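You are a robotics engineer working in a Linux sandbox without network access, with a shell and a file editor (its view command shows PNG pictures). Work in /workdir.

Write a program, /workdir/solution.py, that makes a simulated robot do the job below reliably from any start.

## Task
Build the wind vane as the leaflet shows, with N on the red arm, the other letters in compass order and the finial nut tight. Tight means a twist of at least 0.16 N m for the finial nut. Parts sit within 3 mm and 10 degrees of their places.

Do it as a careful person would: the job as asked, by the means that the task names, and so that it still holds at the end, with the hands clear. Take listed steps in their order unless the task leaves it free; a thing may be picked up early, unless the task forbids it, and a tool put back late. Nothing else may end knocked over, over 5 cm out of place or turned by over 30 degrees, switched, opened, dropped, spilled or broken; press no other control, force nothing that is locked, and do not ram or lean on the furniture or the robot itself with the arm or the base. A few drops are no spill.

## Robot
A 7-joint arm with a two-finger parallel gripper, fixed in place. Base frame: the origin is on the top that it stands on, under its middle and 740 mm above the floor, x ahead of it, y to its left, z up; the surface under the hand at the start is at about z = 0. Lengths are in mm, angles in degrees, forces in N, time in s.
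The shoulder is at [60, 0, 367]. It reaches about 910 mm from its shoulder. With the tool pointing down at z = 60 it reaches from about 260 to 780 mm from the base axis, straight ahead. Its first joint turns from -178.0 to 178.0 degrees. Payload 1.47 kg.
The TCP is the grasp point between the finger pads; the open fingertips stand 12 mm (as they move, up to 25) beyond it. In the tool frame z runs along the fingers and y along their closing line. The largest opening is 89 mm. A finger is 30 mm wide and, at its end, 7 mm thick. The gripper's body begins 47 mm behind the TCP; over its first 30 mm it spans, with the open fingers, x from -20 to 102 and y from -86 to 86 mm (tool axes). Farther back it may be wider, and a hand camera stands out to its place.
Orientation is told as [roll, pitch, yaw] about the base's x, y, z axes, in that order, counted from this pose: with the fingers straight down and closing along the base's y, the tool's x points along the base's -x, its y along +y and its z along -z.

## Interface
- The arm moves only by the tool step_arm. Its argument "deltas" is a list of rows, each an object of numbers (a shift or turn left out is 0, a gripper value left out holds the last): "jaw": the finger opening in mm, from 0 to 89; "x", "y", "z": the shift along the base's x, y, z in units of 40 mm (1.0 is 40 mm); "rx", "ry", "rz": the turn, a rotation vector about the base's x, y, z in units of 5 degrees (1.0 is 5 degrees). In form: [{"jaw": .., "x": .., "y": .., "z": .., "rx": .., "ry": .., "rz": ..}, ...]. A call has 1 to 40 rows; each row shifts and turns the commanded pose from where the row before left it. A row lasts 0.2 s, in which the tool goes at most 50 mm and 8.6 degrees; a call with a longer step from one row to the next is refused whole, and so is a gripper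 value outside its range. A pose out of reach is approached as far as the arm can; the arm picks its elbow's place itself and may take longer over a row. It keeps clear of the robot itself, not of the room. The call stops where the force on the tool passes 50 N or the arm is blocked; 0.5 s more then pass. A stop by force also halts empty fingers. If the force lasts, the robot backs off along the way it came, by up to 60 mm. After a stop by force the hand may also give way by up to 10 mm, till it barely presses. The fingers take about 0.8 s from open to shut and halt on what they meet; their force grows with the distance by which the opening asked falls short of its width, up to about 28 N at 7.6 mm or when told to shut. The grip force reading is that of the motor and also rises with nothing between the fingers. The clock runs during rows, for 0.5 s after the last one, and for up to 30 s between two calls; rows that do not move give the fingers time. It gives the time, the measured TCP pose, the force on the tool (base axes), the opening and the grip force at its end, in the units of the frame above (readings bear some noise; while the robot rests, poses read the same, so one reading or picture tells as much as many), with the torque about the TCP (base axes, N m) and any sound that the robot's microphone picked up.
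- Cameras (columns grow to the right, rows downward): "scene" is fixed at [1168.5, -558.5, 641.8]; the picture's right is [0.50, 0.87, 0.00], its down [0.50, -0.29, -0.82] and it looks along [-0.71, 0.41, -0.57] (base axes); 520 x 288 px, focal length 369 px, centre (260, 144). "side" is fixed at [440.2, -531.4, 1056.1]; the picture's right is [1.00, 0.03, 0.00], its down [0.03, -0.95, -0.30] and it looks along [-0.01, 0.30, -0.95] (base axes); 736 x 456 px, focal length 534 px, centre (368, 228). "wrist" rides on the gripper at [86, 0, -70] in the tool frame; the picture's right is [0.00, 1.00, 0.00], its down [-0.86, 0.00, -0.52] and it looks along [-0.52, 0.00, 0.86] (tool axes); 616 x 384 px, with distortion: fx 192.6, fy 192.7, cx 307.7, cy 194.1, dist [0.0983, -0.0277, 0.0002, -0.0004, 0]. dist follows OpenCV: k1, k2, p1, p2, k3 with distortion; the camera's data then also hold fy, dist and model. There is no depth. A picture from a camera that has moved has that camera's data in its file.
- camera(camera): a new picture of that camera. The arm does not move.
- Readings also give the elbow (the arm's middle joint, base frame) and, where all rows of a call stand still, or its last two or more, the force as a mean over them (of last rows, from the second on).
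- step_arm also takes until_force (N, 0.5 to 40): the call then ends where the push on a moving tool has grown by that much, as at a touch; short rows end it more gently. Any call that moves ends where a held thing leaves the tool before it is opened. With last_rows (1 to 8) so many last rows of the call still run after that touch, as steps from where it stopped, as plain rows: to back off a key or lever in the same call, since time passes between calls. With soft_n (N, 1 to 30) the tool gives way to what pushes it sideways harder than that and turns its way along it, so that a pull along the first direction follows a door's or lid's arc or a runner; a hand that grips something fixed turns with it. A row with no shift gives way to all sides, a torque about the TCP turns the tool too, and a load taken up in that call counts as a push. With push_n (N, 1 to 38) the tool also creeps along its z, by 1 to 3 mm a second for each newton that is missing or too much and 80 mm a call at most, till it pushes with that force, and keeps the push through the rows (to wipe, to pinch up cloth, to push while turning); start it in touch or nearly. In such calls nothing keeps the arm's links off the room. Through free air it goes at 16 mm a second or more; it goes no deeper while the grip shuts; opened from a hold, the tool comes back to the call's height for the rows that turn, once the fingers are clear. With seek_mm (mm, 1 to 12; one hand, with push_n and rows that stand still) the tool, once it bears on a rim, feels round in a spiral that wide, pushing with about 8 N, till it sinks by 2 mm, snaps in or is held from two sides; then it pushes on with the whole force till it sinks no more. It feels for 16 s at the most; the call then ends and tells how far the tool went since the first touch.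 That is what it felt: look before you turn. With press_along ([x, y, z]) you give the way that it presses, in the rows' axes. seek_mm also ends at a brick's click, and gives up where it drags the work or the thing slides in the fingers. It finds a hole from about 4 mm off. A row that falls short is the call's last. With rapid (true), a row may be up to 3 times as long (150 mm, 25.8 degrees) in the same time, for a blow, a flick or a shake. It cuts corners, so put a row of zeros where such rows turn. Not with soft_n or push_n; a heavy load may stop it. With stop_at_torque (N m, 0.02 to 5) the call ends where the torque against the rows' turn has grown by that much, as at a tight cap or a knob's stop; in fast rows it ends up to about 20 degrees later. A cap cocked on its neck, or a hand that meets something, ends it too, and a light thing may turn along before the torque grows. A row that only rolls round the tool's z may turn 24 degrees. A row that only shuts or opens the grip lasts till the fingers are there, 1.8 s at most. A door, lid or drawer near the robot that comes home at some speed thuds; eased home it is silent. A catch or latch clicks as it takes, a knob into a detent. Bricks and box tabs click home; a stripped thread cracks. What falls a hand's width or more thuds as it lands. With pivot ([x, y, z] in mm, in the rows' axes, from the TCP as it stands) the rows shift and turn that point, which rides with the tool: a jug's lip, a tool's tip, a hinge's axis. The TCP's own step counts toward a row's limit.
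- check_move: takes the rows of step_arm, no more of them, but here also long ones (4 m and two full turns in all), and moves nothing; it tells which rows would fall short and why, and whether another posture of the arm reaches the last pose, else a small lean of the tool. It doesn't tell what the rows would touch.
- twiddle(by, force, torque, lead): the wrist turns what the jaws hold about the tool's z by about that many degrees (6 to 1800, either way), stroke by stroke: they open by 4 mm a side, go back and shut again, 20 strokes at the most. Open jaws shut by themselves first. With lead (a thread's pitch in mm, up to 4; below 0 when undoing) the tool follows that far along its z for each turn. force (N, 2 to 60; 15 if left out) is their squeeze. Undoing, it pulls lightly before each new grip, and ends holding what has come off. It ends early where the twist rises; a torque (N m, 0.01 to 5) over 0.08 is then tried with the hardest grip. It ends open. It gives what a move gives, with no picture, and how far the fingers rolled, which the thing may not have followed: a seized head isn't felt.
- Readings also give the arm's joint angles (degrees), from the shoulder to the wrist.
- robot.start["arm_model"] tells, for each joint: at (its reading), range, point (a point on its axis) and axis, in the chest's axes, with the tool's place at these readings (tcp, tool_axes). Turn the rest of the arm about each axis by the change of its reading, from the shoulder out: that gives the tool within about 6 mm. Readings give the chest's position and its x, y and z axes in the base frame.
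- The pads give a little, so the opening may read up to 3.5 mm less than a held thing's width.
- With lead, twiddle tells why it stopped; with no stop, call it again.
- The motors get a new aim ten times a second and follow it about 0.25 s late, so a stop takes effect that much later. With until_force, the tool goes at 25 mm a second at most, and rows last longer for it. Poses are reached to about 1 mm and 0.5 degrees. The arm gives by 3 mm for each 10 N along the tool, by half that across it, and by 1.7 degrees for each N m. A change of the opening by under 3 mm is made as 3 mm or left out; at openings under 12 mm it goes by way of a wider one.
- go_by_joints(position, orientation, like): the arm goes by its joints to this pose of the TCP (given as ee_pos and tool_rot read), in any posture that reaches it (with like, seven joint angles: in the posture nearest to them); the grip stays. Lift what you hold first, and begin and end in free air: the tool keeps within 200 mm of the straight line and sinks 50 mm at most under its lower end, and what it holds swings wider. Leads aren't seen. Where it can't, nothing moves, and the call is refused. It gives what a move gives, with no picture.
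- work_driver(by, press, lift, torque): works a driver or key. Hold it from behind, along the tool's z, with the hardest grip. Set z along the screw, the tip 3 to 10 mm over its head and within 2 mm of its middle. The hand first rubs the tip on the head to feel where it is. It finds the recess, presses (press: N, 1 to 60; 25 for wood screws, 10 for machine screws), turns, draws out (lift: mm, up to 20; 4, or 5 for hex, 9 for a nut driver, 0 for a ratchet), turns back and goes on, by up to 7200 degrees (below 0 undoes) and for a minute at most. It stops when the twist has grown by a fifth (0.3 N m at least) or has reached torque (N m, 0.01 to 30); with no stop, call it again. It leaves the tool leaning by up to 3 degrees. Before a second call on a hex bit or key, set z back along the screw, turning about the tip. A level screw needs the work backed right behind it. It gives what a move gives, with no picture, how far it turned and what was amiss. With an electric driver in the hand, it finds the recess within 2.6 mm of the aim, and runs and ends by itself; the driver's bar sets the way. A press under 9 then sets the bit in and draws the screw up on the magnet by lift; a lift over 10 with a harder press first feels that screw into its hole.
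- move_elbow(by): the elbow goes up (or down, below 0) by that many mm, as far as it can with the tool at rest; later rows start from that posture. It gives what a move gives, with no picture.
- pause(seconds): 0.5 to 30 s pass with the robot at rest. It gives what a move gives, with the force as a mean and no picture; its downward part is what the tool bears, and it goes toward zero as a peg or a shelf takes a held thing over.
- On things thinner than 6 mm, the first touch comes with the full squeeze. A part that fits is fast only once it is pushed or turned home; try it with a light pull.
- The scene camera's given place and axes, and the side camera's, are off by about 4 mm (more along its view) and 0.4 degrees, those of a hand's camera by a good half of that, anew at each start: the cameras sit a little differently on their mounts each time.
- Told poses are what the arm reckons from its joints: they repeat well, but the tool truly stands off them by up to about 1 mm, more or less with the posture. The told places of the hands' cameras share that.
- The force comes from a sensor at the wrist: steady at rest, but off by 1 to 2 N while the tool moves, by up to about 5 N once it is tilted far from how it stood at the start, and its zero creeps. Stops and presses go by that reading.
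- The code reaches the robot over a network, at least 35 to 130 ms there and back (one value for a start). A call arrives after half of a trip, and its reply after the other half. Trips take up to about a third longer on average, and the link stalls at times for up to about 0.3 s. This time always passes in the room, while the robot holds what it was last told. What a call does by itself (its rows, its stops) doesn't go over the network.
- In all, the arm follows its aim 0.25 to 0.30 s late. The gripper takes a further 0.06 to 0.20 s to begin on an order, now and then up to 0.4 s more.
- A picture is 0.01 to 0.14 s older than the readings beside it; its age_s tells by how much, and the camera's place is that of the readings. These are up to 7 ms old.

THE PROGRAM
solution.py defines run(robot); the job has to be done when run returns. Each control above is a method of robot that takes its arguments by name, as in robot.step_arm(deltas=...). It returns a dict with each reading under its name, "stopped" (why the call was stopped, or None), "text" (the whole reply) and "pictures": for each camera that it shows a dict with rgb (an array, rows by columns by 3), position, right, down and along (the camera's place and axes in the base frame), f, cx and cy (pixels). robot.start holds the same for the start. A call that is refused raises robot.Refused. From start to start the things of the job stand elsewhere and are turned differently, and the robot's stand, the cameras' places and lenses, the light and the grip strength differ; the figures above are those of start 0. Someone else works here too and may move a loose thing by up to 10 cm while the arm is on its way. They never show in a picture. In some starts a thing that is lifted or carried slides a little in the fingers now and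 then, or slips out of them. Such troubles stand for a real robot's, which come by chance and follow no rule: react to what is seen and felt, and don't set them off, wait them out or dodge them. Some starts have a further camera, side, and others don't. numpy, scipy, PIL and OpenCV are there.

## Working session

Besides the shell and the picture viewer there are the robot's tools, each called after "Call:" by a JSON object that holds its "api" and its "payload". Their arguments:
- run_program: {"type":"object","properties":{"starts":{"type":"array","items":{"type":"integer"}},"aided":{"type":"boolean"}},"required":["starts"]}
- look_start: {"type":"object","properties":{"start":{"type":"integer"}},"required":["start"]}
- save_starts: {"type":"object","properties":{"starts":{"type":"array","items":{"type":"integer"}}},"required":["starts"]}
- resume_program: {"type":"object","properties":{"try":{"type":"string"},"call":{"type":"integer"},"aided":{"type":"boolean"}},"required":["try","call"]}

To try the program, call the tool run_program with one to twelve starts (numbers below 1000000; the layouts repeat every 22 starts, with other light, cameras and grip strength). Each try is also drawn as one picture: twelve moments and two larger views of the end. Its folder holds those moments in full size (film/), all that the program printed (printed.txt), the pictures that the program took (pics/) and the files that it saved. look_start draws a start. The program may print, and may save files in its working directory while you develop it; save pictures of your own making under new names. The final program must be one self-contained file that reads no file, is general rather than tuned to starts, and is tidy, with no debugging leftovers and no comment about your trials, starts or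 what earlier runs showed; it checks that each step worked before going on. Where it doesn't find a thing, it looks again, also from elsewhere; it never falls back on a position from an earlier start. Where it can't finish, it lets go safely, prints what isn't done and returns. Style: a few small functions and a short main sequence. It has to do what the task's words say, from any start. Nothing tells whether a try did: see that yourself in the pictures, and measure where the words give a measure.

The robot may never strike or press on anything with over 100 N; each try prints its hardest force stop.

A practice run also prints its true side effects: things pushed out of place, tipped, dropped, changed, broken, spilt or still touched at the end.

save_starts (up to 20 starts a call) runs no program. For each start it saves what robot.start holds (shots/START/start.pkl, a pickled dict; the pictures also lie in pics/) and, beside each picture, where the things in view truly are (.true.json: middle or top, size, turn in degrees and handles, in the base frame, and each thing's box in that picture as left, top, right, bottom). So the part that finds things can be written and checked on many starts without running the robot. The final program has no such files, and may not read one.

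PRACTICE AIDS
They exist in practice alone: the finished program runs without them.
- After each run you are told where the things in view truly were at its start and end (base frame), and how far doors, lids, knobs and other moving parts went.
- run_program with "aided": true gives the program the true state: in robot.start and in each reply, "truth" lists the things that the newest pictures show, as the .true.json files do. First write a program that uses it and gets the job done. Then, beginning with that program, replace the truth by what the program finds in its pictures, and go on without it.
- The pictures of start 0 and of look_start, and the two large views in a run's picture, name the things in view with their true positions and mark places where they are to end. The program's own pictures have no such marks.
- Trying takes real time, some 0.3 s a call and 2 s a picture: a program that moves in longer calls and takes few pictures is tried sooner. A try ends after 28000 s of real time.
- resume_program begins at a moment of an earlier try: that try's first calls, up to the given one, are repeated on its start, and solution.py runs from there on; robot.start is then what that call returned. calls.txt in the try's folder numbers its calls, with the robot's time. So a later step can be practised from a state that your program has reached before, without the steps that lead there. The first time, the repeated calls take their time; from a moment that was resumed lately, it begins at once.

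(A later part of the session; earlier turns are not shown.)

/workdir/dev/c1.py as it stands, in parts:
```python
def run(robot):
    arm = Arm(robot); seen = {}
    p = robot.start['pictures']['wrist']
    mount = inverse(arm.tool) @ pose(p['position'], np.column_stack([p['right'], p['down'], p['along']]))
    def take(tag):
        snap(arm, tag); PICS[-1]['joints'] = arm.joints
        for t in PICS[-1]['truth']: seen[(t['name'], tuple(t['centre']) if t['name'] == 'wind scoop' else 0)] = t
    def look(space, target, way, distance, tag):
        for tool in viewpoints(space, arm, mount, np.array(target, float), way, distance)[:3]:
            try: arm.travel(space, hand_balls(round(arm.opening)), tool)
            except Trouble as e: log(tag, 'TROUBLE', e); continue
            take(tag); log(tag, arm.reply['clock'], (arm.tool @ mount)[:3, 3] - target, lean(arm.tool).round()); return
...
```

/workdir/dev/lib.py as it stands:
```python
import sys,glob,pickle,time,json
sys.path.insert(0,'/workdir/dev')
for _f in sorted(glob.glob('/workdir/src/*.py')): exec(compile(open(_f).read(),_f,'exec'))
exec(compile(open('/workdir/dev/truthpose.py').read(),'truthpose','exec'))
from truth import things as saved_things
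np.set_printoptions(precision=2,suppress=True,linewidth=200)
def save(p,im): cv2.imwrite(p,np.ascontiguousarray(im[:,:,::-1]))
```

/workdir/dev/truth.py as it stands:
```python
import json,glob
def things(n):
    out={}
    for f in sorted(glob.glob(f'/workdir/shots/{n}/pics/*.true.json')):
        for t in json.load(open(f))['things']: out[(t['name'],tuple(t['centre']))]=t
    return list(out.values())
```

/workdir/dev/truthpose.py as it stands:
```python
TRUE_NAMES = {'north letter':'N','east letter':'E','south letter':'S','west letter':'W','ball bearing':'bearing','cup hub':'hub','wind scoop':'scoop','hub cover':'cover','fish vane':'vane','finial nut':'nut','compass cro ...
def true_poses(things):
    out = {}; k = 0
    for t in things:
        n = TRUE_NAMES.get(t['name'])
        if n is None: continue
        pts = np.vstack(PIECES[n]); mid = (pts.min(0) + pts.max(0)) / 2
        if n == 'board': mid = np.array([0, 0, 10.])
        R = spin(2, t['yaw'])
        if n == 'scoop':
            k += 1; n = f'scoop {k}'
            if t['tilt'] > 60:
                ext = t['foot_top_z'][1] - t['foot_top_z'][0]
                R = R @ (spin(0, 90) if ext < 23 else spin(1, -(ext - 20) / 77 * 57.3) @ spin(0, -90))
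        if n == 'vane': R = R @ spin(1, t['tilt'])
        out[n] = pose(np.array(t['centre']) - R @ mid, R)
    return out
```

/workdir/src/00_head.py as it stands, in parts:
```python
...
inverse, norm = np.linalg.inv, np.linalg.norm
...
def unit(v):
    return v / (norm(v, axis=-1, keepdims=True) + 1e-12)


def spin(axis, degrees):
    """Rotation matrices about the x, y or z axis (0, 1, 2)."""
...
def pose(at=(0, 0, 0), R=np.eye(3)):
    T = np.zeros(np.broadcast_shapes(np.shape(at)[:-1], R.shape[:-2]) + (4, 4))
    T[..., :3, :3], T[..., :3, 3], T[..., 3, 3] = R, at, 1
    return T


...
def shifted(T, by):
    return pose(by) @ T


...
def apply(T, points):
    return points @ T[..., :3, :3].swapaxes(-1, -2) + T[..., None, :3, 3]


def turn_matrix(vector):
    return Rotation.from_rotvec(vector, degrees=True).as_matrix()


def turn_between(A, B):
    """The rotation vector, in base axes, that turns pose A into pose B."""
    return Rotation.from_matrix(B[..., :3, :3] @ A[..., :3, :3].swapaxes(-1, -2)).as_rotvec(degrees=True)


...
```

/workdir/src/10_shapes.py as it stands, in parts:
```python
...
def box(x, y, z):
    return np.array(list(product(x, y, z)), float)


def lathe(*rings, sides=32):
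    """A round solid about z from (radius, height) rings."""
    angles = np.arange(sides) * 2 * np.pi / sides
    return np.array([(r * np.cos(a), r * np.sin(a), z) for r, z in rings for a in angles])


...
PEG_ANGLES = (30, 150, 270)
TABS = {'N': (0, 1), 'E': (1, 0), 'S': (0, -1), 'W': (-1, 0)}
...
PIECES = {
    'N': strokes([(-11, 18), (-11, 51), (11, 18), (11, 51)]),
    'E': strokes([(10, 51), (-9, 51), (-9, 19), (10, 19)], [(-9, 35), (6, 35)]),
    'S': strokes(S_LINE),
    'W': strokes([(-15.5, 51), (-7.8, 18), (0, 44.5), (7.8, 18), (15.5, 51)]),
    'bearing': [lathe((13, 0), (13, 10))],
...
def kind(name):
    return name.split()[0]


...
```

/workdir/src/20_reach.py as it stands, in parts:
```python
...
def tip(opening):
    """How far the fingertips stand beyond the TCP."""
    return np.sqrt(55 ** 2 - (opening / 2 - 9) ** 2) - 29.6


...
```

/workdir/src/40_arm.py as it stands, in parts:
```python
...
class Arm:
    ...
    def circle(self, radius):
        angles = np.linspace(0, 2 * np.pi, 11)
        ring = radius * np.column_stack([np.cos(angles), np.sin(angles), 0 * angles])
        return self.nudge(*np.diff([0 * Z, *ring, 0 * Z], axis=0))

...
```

View /tmp/a.png

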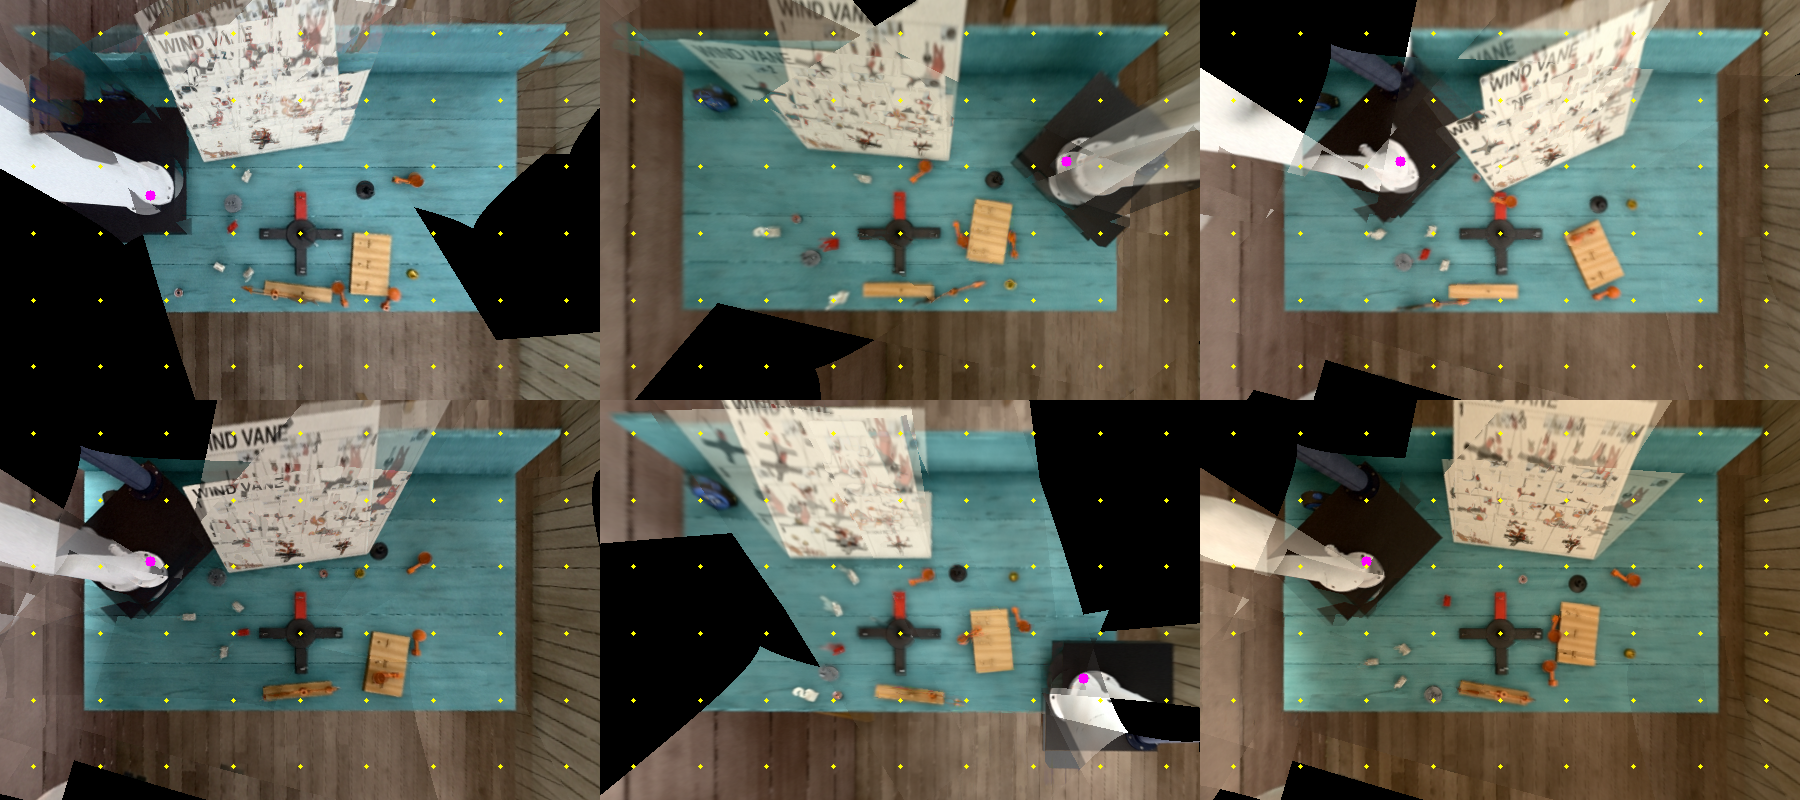

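```bash
cd /workdir
cat > src/50_fit.py <<'E'


# ---------------------------------------------------------------- fitting models to pictures

Match = namedtuple('Match', 'points pull miss weight support')


def hand_pieces(opening):
    side, end = opening / 2, tip(opening)
    finger = [box((-17, 17), (side, side + 8), (end - 45, end + 1)), box((-13, 13), (side + 2, side + 15), (end - 45, end - 9)),
              np.vstack([box((-20, 20), (side + 2, side + 20), [end - 26]), box((-20, 20), (8, 0.7 * side + 62), [-60])])]
    return [*finger, *[piece * (1, -1, 1) for piece in finger], box((-40, 40), (-60, 60), (-160, -45))]


@cache
def faces(part, opening=0):
    """The planes of each piece of a model."""
    return [np.unique(ConvexHull(piece).equations.round(4), axis=0)
            for piece in (hand_pieces(opening) if part == 'hand' else PIECES[part])]


@cache
def edges(part):
    """Short stretches of a model's edges: middle, span and the normals of the faces on both sides."""
    spacing, rows = max(1.5, np.median(np.ptp(np.vstack(PIECES[part]), axis=0)) / 50), []
    for piece in PIECES[part]:
        hull = ConvexHull(piece)
        for i, k in product(range(len(hull.simplices)), range(3)):
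            normals = hull.equations[[i, hull.neighbors[i, k]], :3]
            if i < hull.neighbors[i, k] and normals[0] @ normals[1] < 0.9999:
                a, b = piece[np.delete(hull.simplices[i], k)]
                count = int(norm(b - a) / spacing) + 1
                rows += [(a + (t + 0.5) / count * (b - a), (b - a) / count, *normals) for t in range(count)]
    rows = np.array(rows)
    for planes, (out, back) in product(faces(part), ((2, 3), (3, 2))):
        beside = rows[:, 0] + 0.5 * rows[:, out] - 0.15 * rows[:, back]
        rows = rows[(beside @ planes[:, :3].T + planes[:, 3]).max(1) > 0]
    return rows


def covered(points, eye, T, pieces):
    """Which points a thing at pose T hides from the eye."""
    hidden, ends = np.zeros(len(points), bool), apply(inverse(T), np.vstack([points, eye]))
    for planes in pieces:
        heights = ends @ planes[:, :3].T + planes[:, 3] + 0.3
        near, far = heights[:-1], heights[-1]
        t = near / (near - far + 1e-9)
        enter = np.where(near > 0, np.where(far > 0, 2, t), 0).max(1)
        hidden |= enter < np.where((near <= 0) & (far > 0), t, 1).min(1)
    return hidden


class View:
    """A picture of the hand camera, freed of its distortion."""
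    ZOOM = 1.5

    def __init__(self, picture, tool, opening):
        K = np.array([[picture['f'], 0, picture['cx']], [0, picture['fy'], picture['cy']], [0, 0, 1]])
        self.size = np.multiply(picture['rgb'].shape[1::-1], self.ZOOM).astype(int)
        self.focal, self.centre = self.ZOOM * picture['f'], self.ZOOM * K[:2, 2]
        lens = np.column_stack([self.focal * X, self.focal * Y, (*self.centre, 1)])
        maps = cv2.initUndistortRectifyMap(K, np.array(picture['dist']), None, lens, self.size, cv2.CV_32FC1)
        self.rgb = cv2.remap(np.float32(picture['rgb']), *maps, cv2.INTER_CUBIC, borderMode=cv2.BORDER_REPLICATE)
        self.valid = cv2.erode(cv2.remap(np.ones(picture['rgb'].shape[:2], np.uint8), *maps, cv2.INTER_NEAREST),
                               np.ones((7, 7)), borderValue=0)
        self.slopes = [cv2.Scharr(self.rgb, -1, *way, scale=1 / 32) for way in ((1, 0), (0, 1))]
        self.tool, self.opening = tool, opening
        self.camera = pose(picture['position'], np.column_stack([picture[axis] for axis in ('right', 'down', 'along')]))

    def project(self, points):
        local = apply(inverse(self.camera), points)
        return self.focal * local[..., :2] / np.maximum(local[..., 2:], 1) + self.centre

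    def sees(self, points, things):
        """Which points are in the picture and not hidden."""
        seen, eye = sample(self.valid, self.project(points)[None])[0] > 0, self.camera[:3, 3]
        seen[seen] = ~covered(points[seen], eye, self.tool, faces('hand', round(self.opening)))
        for name, T in things.items():
            middle, radius = bounds(name)
            rays, line = points[seen] - eye, apply(T, middle[None])[0] - eye
            near = np.flatnonzero(seen)[norm(np.cross(unit(rays), line), axis=1) < radius]
            if len(near):
                seen[near] = ~covered(points[near], eye, T, faces(kind(name)))
        return seen

    def outline(self, name, T, things):
        """The stretches of a thing's edges that show in the picture."""
        rows = edges(kind(name))
        facing = np.einsum('nk,njk->nj', unit(apply(inverse(T), self.camera[None, :3, 3]) - rows[:, 0]), rows[:, 2:])
        rim = (facing[:, 0] > 0) != (facing[:, 1] > 0)
        crease = (facing.min(1) > 0.1) & ((rows[:, 2] * rows[:, 3]).sum(1) < 0.8)
        rows = rows[rim | crease]
        return rows[self.sees(apply(T, rows[:, 0]), {**things, name: T})]

    def match(self, rows, T, reach):
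        """Looks across each stretch, within reach (pixels), for the edge in the picture."""
        points = apply(T, rows[:, 0])
        at = self.project(points)
        span = self.project(apply(T, rows[:, 0] + rows[:, 1])) - at
        along, steps = unit(span), np.arange(-int(2 * reach) - 2, int(2 * reach) + 3)
        across = along[:, ::-1] * (1, -1)
        slope = np.stack([sample(image, at[:, None] + steps[:, None] * across[:, None]) for image in self.slopes], -1)
        height, slant = [norm(np.einsum('nsck,nk->nsc', slope, way), axis=2) for way in (across, along)]
        before, peak, after = height[:, :-2], height[:, 1:-1], height[:, 2:]
        miss = steps[1:-1] + 0.5 * (after - before) / np.maximum(2 * peak - before - after, 1e-6)
        clear = np.maximum(peak - slant[:, 1:-1], 0) * (peak >= np.maximum(before, after))
        worth = clear / (clear + 6) * np.exp(-0.5 * np.minimum(miss / reach, 9) ** 2)
        best = np.arange(len(rows)), worth.argmax(1)
        local = apply(inverse(self.camera), points)
        pull = np.column_stack([across, -(across * local[:, :2]).sum(1) / local[:, 2]]) * self.focal / local[:, 2:]
        return Match(points, pull @ self.camera[:3, :3].T, miss[best].clip(-50, 50), worth[best], norm(span, axis=1))


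def sample(image, at):
    return cv2.remap(image, np.float32(at), None, cv2.INTER_LINEAR) if at.size else np.zeros(at.shape[:2] + image.shape[2:])


@cache
def bounds(name):
    """Middle and radius of a ball round a thing."""
    corners = np.vstack(PIECES[kind(name)])
    middle = (corners.min(0) + corners.max(0)) / 2
    return middle, norm(corners - middle, axis=1).max()


def middle_of(name, T):
    return apply(T, bounds(name)[0][None])[0]


def levers(points, pull, about):
    """How a shift (mm) and a turn (degrees) about a point move the edges across the picture."""
    return np.hstack([pull, np.radians(np.cross(points - about, pull))])


def twisted(T, twist, about):
    return pose(about + twist[:3], turn_matrix(twist[3:])) @ shifted(T, -about)


def fit(views, name, T, things, doubt, reach):
    """Fits a thing's edges to the pictures. doubt: how far shift and turn may be off, per axis.

    Returns the pose and the share of its outline that the pictures bear out."""
    start, about, twist = T, middle_of(name, T), np.zeros(6)
    for turn, width in enumerate(np.geomspace(reach, 1.1, 9)):
        if turn % 3 == 0:
            outlines = [view.outline(name, T, things) for view in views]
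        found = Match(*map(np.concatenate, zip(*[view.match(rows, T, width) for view, rows in zip(views, outlines)])))
        J, weight = levers(found.points, found.pull, middle_of(name, T)), found.weight * found.support / (4 * width ** 2)
        stiffness = np.diag(np.power(doubt, -2.))
        twist += np.linalg.solve(J.T * weight @ J + stiffness, J.T * weight @ found.miss - stiffness @ twist)
        T = twisted(start, twist, about)
    return T, found.weight @ found.support / (found.support.sum() + 20)
E
cat > dev/data.py <<'E'
exec(open('/workdir/dev/lib.py').read())
def load(run):
    D=pickle.load(open(f'/workdir/runs/{run}/pics.pkl','rb'))
    for p in D['pics']: p['view']=View(p['pic'],p['tool'],p['opening'])
    return D
def draw(view,items,things={},size=(300,300),focus=None,gamma=.7,pad=1.15,dots=True):
    name,T=focus or items[0]
    uv=view.project(apply(T,np.vstack(PIECES[kind(name)]))); lo,hi=uv.min(0),uv.max(0)
    z=min(np.array(size)/((hi-lo)*pad+6)); o=(lo+hi)/2-np.array(size)/2/z
    im=cv2.warpAffine(np.uint8(255*(view.rgb.clip(0,255)/255)**gamma),np.array([[z,0,-o[0]*z],[0,z,-o[1]*z]]),size,flags=cv2.INTER_CUBIC)
    for name,T in items if dots else []:
        for p in (view.project(apply(T,view.outline(name,T,things)[:,0]))-o)*z:
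            cv2.circle(im,tuple((p*16).astype(int).tolist()),14,(255,0,255),-1,cv2.LINE_AA,4)
    return im
def sheet(ims,n,path='/tmp/a.png'):
    ims=list(ims)
    while len(ims)%n: ims.append(0*ims[0])
    save(path,np.vstack([np.hstack(ims[i:i+n]) for i in range(0,len(ims),n)]))
E
cat > /tmp/b.py <<'E'
exec(open('/workdir/dev/data.py').read())
D=load('023_start22'); th=true_poses(D['seen']); ims=[]
for name in ['cross','N','E','S','W','bearing','hub','scoop 1','cover','nut','vane']:
    V=[p['view'] for p in D['pics'] if p['tag']==name]
    t=time.time(); T,s=fit(V,name,th[name],th,[3,3,3,3,3,3],4)
    print(name,len(V),round(s,2),middle_of(name,T)-middle_of(name,th[name]),turn_between(th[name],T),round(time.time()-t,2))
    ims+=[draw(v,[(name,T)],th) for v in V[:2]]
sheet(ims,6)
E
python /tmp/b.py
```

```text
cross 4 0.42 [-0.14 -0.42  0.92] [-0.18 -0.04  0.07] 0.16
N 3 0.43 [ 1.16 -0.47  0.76] [-0.68 -0.48 -1.05] 0.06
E 3 0.47 [ 0.12 -0.25  0.75] [-0.55  0.06  0.36] 0.06
S 3 0.52 [-1.   -0.11  0.9 ] [-0.45  0.49  1.04] 0.1
W 3 0.45 [-0.27  0.24  0.79] [-0.28 -0.17 -0.03] 0.07
bearing 3 0.43 [-0.73  0.74  0.23] [ 0.67  0.32 -0.39] 0.03
hub 3 0.33 [0.16 0.04 0.51] [-0.79 -1.08  0.24] 0.07
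scoop 1 3 0.38 [-0.61 -0.94 -0.34] [-2.46  3.26  0.22] 0.08
cover 3 0.37 [ 0.31 -0.83  0.72] [ 0.96 -0.43  0.2 ] 0.06
nut 3 0.44 [-0.64 -0.31 -0.42] [-0.38  2.47 -1.3 ] 0.05
vane 3 0.44 [-1.94 -0.59  1.03] [-0.05  1.05 -0.2 ] 0.1
```

View /tmp/a.png

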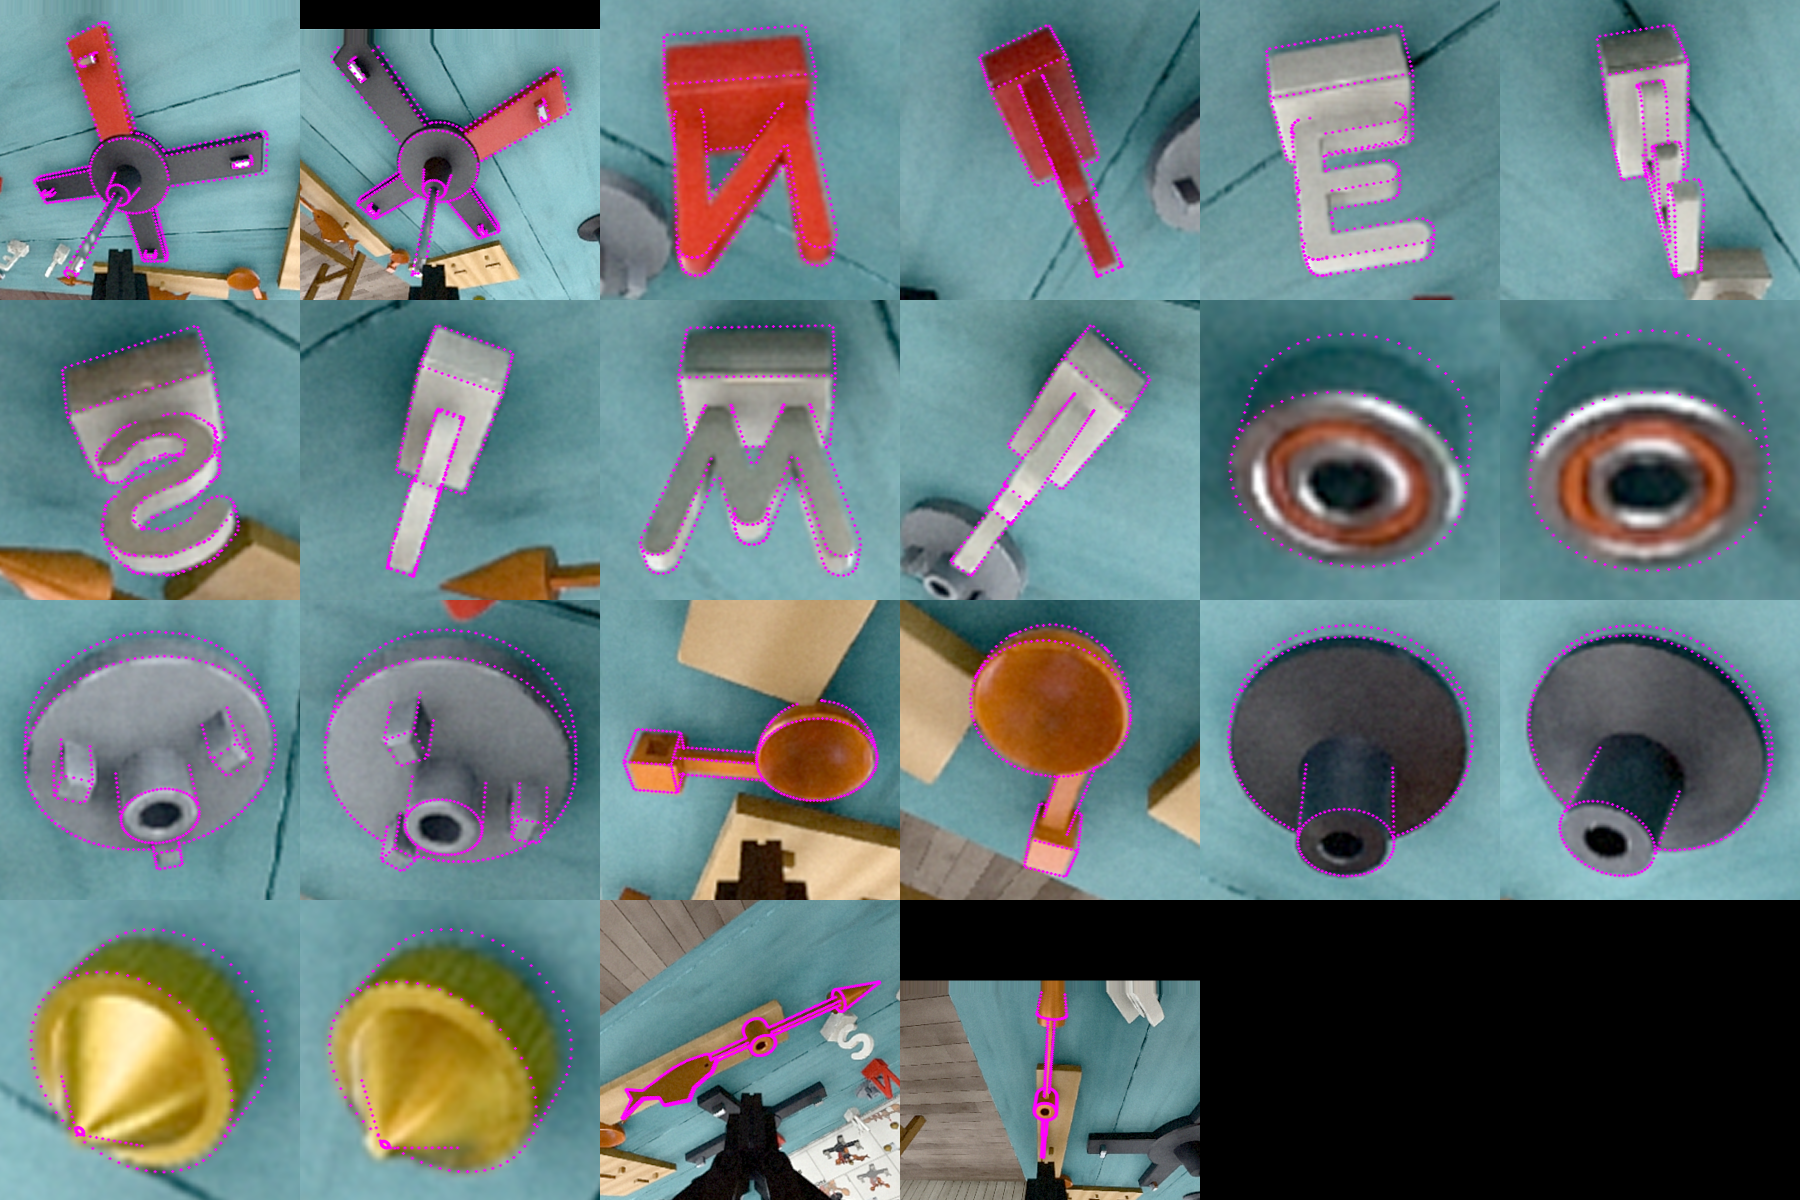

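```bash
cd /workdir && python - <<'E'
s=open('src/50_fit.py').read()
s+='''

def calibrate(views, name, T, things):
    """Finds how the camera sits on its mount, from pictures of one upright thing. Returns that and its pose."""
    told, start, about, twist = [view.camera for view in views], T, middle_of(name, T), np.zeros(12)
    stiffness = np.diag(np.power([10, 10, 0.5, 0.1, 0.1, 5, 2, 2, 3, 0.4, 0.4, 0.4], -2.))
    for width in np.geomspace(6, 1.1, 12):
        normal, pull = stiffness.copy(), -stiffness @ twist
        for view in views:
            found, C = view.match(view.outline(name, T, things), T, width), view.camera
            J = np.hstack([levers(found.points, found.pull, middle_of(name, T)),
                           -levers(found.points, found.pull, C[:3, 3]) @ np.kron(np.eye(2), C[:3, :3])])
            weight = found.weight * found.support / (4 * width ** 2)
            normal, pull = normal + J.T * weight @ J, pull + J.T * weight @ found.miss
        twist += np.linalg.solve(normal, pull)
        T, error = twisted(start, twist[:6], about), pose(twist[6:9], turn_matrix(twist[9:]))
        for view, camera in zip(views, told):
            view.camera = camera @ error
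    return error, T
'''
open('src/50_fit.py','w').write(s)
E
cat >> dev/data.py <<'E'
RUNS=['023_start%d'%n for n in (22,24,33,38,39,41,32)]
def prepared(run):
    D=load(run); th=true_poses(D['seen'])
    V=[p['view'] for p in D['pics'] if p['tag']=='cross']
    err,T=calibrate(V,'cross',th['cross'],th)
    for p in D['pics']:
        if p['tag']!='cross': p['view'].camera=p['view'].camera@err
    D.update(th=th,err=err,cross=T); return D
def of(D,*tags): return [p['view'] for p in D['pics'] if p['tag'] in tags]
E
cat > /tmp/b.py <<'E'
exec(open('/workdir/dev/data.py').read())
for run in RUNS:
    D=prepared(run); th=D['th']
    print(run,D['err'][:3,3],turn_between(pose(),D['err']),'cross',(D['cross']-th['cross'])[:3,3],turn_between(th['cross'],D['cross']))
    for name in ['N','E','S','W','bearing','hub','cover','nut']:
        T,s=fit(of(D,name),name,th[name],th,[3,3,3,3,3,3],4)
        print('   ',name,round(s,2),(middle_of(name,T)-middle_of(name,th[name])).round(1),turn_between(th[name],T).round(1),end='')
    print()
E
python /tmp/b.py | sed 's/  */ /g; s/\[ /[/g; s/ \]/]/g'
```

```text
023_start22 [0.89 -0.52 -3.47] [-0.19 -0.09 0.18] cross [-0.31 -0.33 0.] [-0.05 -0.02 -0.17]
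 N 0.6 [-0. 0. -0.] [-0.1 0.2 -0.4] E 0.57 [-0. 0.4 -0.2] [0.1 0.2 -0.1] S 0.64 [-0.3 0.1 0.] [0.2 -0.1 0.6] W 0.64 [-0.1 0.6 -0.1] [0.1 0. -0.5] bearing 0.59 [-0.7 0.3 -0.5] [0.7 1.9 -0.4] hub 0.47 [0.2 -0.7 -0.7] [0.5 0.9 -0.2] cover 0.59 [0.1 -0.6 0.] [0. -0.2 0.8] nut 0.5 [-0.3 -0.5 -1.4] [-0.6 -0.7 -0.5]
023_start24 [0.64 0.25 -0.24] [-0.27 0.23 -0.3] cross [-0.68 0.06 0.38] [0.01 0.04 0.16]
 N 0.45 [-0.2 -1.4 0.2] [0.1 0.4 1.5] E 0.45 [0.1 -0.1 0.3] [-0.2 -0.2 0.6] S 0.49 [0.8 -0.4 -0.] [0.4 0.6 0.5] W 0.49 [0.1 -1.1 0.2] [0.1 0.2 1.] bearing 0.54 [-0.5 -0.2 0.2] [-3.1 -1.4 0.] hub 0.38 [-0.1 0.4 0.3] [-0.6 0.2 -0.5] cover 0.47 [-0.5 -0.5 0.3] [0.5 0.2 0.6] nut 0.45 [-0.1 -0.7 -1.6] [0.8 0.2 0.3]
023_start33 [-1.1 -1.33 -2.97] [-0.55 -0.45 0.51] cross [0.58 -0.04 -0.09] [-0.05 -0.12 -1.01]
 N 0.48 [0.1 0.1 -0.8] [0.1 -0. -0.1] E 0.55 [0.4 0.9 -0.9] [-0.5 0.5 -0.5] S 0.49 [0.1 0.5 -1.3] [0.3 0. -0.8] W 0.5 [-0.2 -0.3 -1.6] [-0.1 -0.1 -1.] bearing 0.52 [-0.4 0.6 -1.4] [0.3 -2. -0.] hub 0.36 [-0.2 0.7 -1.] [-0.9 -0.6 -1.5] cover 0.5 [0.5 -0.4 -1.2] [-0. 0.2 0.8] nut 0.4 [0. -0.1 -1.9] [-6.2 3.7 0.5]
023_start38 [-1.47 1.09 -3.73] [-0.27 0.07 0.02] cross [-0.32 -0.07 -0.22] [-0.05 0.03 -0.12]
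 N 0.48 [-1.1 0.1 -0.5] [-0.1 -0.3 1.2] E 0.53 [-0.6 0.8 -0.5] [-0.8 0.6 1.2] S 0.48 [-1. 0.3 -0.2] [0.1 -0.4 2.9] W 0.46 [-1. 0.3 -0.] [1.2 0. 0.6] bearing 0.54 [-0.7 0.6 -1.1] [0.8 0.3 -0.6] hub 0.37 [-1.1 -0.4 -1.1] [-1. 0.3 0.8] cover 0.44 [0.1 -0.1 -0.5] [-0.1 -0.6 0.4] nut 0.44 [-0.4 -0.2 -1.6] [4.8 4.8 -0.2]
023_start39 [1.45 -1.39 -4.98] [-0.24 -0.17 0.18] cross [0.32 0.36 0.13] [-0.06 -0.1 -0.77]
 N 0.38 [-0.7 -0.7 0.7] [-0.7 -1.1 -1.7] E 0.51 [-0.4 0.3 0.3] [1. -0.5 -1.3] S 0.54 [0. 0.1 -1.3] [0.2 -0.9 -2.1] W 0.47 [0. 0.6 -1.6] [-0.3 0.2 -0.2] bearing 0.52 [-0.8 -0.4 -0.8] [2. 2.6 -0.2] hub 0.39 [-0.5 0.3 -0.7] [-1.1 1.3 -2.3] cover 0.54 [2. -0. -0.1] [-1.1 0.8 -0.1] nut 0.4 [0.5 0.4 -1.3] [-1.8 -4.1 -1.2]
023_start41 [-0.16 -4.45 -1.02] [-0.57 0.17 -0.16] cross [-0.55 -0.09 0.56] [0.04 0.01 -0.25]
 N 0.47 [-0.6 0.1 0.7] [-0. 0.2 0.2] E 0.52 [-0. -0.1 0.2] [0.5 0.1 -0.5] S 0.54 [-0. 0.1 0.4] [0.3 0.1 -0.7] W 0.5 [0. -0.1 0.4] [0.1 0. 0.3] bearing 0.55 [-0.9 0.2 0.2] [1.3 -0.8 -0.2] hub 0.42 [-1.3 -0.2 0.4] [0.3 0.8 -0.7] cover 0.51 [-0.6 -0.7 0.7] [0.5 -0.3 0.2] nut 0.42 [-0.1 -0.4 -0.7] [1.2 -3.2 -0.6]
023_start32 [-0.85 -0.07 -1.11] [-0.11 0.24 -0.33] cross [0.51 -0.46 -0.39] [0.02 -0.12 0.26]
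 N 0.51 [-1. -0.6 -0.1] [0. -0.3 -0.] E 0.45 [-0.4 -0.3 -0.2] [0.1 -0.2 0.8] S 0.44 [-0.4 -0.6 -0.5] [0.3 0.1 3.7] W 0.37 [0.1 0.8 0.6] [-0.1 -0.5 -0.2] bearing 0.49 [0.8 -0.6 -0.6] [-1.8 1.6 0.4] hub 0.36 [-0.7 -0.8 -0.6] [-0.3 -0.3 -0.6] cover 0.53 [0.9 -0.2 -0.8] [0.1 -0.3 -0.3] nut 0.52 [1. -0.5 -2.] [-1.6 1.1 0.4]
```

```bash
cd /workdir && sed -i 's/\[10, 10, 0.5, 0.1, 0.1, 5, 2, 2, 3, 0.4, 0.4, 0.4\]/[10, 10, 0.5, 0.1, 0.1, 5, 3, 3, 4, 0.4, 0.4, 0.4]/' src/50_fit.py && cat > dev/shape.py <<'E'
exec(open('/workdir/dev/data.py').read())
def setm(part,pieces):
    PIECES[part]=pieces
    for f in (faces,edges,bounds,surface): f.cache_clear()
def tune(part,build,P,cases,rounds=3,doubt=(3,3,.15,.1,.1,3),fixed=()):
    """cases: list of [views,T,things]"""
    P=dict(P)
    def score():
        setm(part,build(**P)); a=b=0
        for V,T,th in cases:
            for v in V:
                m=v.match(v.outline(part,T,th),T,1.0); a+=m.weight@m.support; b+=m.support.sum()
        return a/b
    for r in range(rounds):
        setm(part,build(**P))
        for c in cases: c[1]=fit(c[0],part,c[3] if len(c)>3 else c[1],c[2],doubt,3)[0]
        for k in P:
            if k in fixed: continue
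            x=P[k]; h=(.6,.35,.25,.2)[r]; xs=x+h*np.array([-2,-1,0,1,2]); ys=[]
            for P[k] in xs: ys.append(score())
            c2=np.polyfit(xs-x,ys,2); i=int(np.argmax(ys))
            P[k]=round(float(x+np.clip(-c2[1]/2/c2[0],-2*h,2*h) if c2[0]<0 and 0<i<4 else xs[i]),2)
        print(part,round(score(),3),P,flush=True)
    return P
def cases_of(DS,name):
    out=[]
    for D in DS:
        for k,T in D['th'].items():
            if kind(k)==name and of(D,k): out.append([of(D,k),T if name!='cross' else D['cross'],{a:b for a,b in D['th'].items() if a!=k and name=='cross'}])
    return out
def ring(r,z): return lathe((r,z-.1),(r,z+.3))
E
cat > /tmp/b.py <<'E'
exec(open('/workdir/dev/shape.py').read())
DS=[prepared(r) for r in RUNS]; ims=[]
def go(part,build,P,**k):
    C=cases_of(DS,part); tune(part,build,P,C,**k)
    ims.extend(draw(v,[(part,c[1])]) for c in C[:2] for v in c[0][:3])
if sys.argv[1]=='a':
    go('bearing',lambda r,h,a,b,c:[lathe((r,0),(r,h)),ring(a,h),ring(b,h+.3),ring(c,h+.6)],dict(r=13,h=10,a=10,b=7,c=4.5),fixed=('h',))
    go('hub',lambda r,h,b,c,pr,pw,ph,pt:[lathe((r,0),(r,h)),lathe((b,8),(b,22)),ring(c,22),*[(np.vstack([box((-pw,pw),(-pw,pw),(8,ph-2)),box((-pt,pt),(-pt,pt),[ph])])+pr*X)@spin(2,a).T for a in PEG_ANGLES]],dict(r=27,h=8,b=8,c=4.5,pr=18,pw=3,ph=20,pt=2.2))
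    go('cover',lambda r,h,b,c:[lathe((r,0),(r,h),(11,8)),lathe((b,8),(b,30)),ring(c,30)],dict(r=27,h=4,b=9.6,c=4.5))
    go('nut',lambda r,lo,hi,c,top:[lathe((r,lo),(r,hi)),lathe((8.5,0),(8.5,lo)),lathe((c,hi),(.5,top))],dict(r=14,lo=3,hi=15,c=10,top=28))
else:
    go('cross',lambda L,w,h,r,rh,p0,p1,m,tl,tw,th,tr:[box((-L,L),(-w,w),(0,h)),box((-w,w),(-L,L),(0,h)),lathe((r,0),(r,rh)),lathe((p0,rh),(p1,50)),lathe((m,50),(m,146),sides=12),*[box((-tl,tl),(-tw,tw),(h,th))+np.multiply((*way,0),tr) for way in TABS.values()]],dict(L=123,w=16,h=14,r=42,rh=18,p0=15,p1=11,m=4,tl=6.5,tw=2.5,th=24,tr=105))
sheet(ims,6,f'/tmp/{sys.argv[1]}.png')
E
(python /tmp/b.py a > /tmp/a.txt &  python /tmp/b.py b > /tmp/b.txt; wait); cat /tmp/a.txt /tmp/b.txt
```

```text
bash:  4188 Killed                     python /tmp/b.py b > /tmp/b.txt
```

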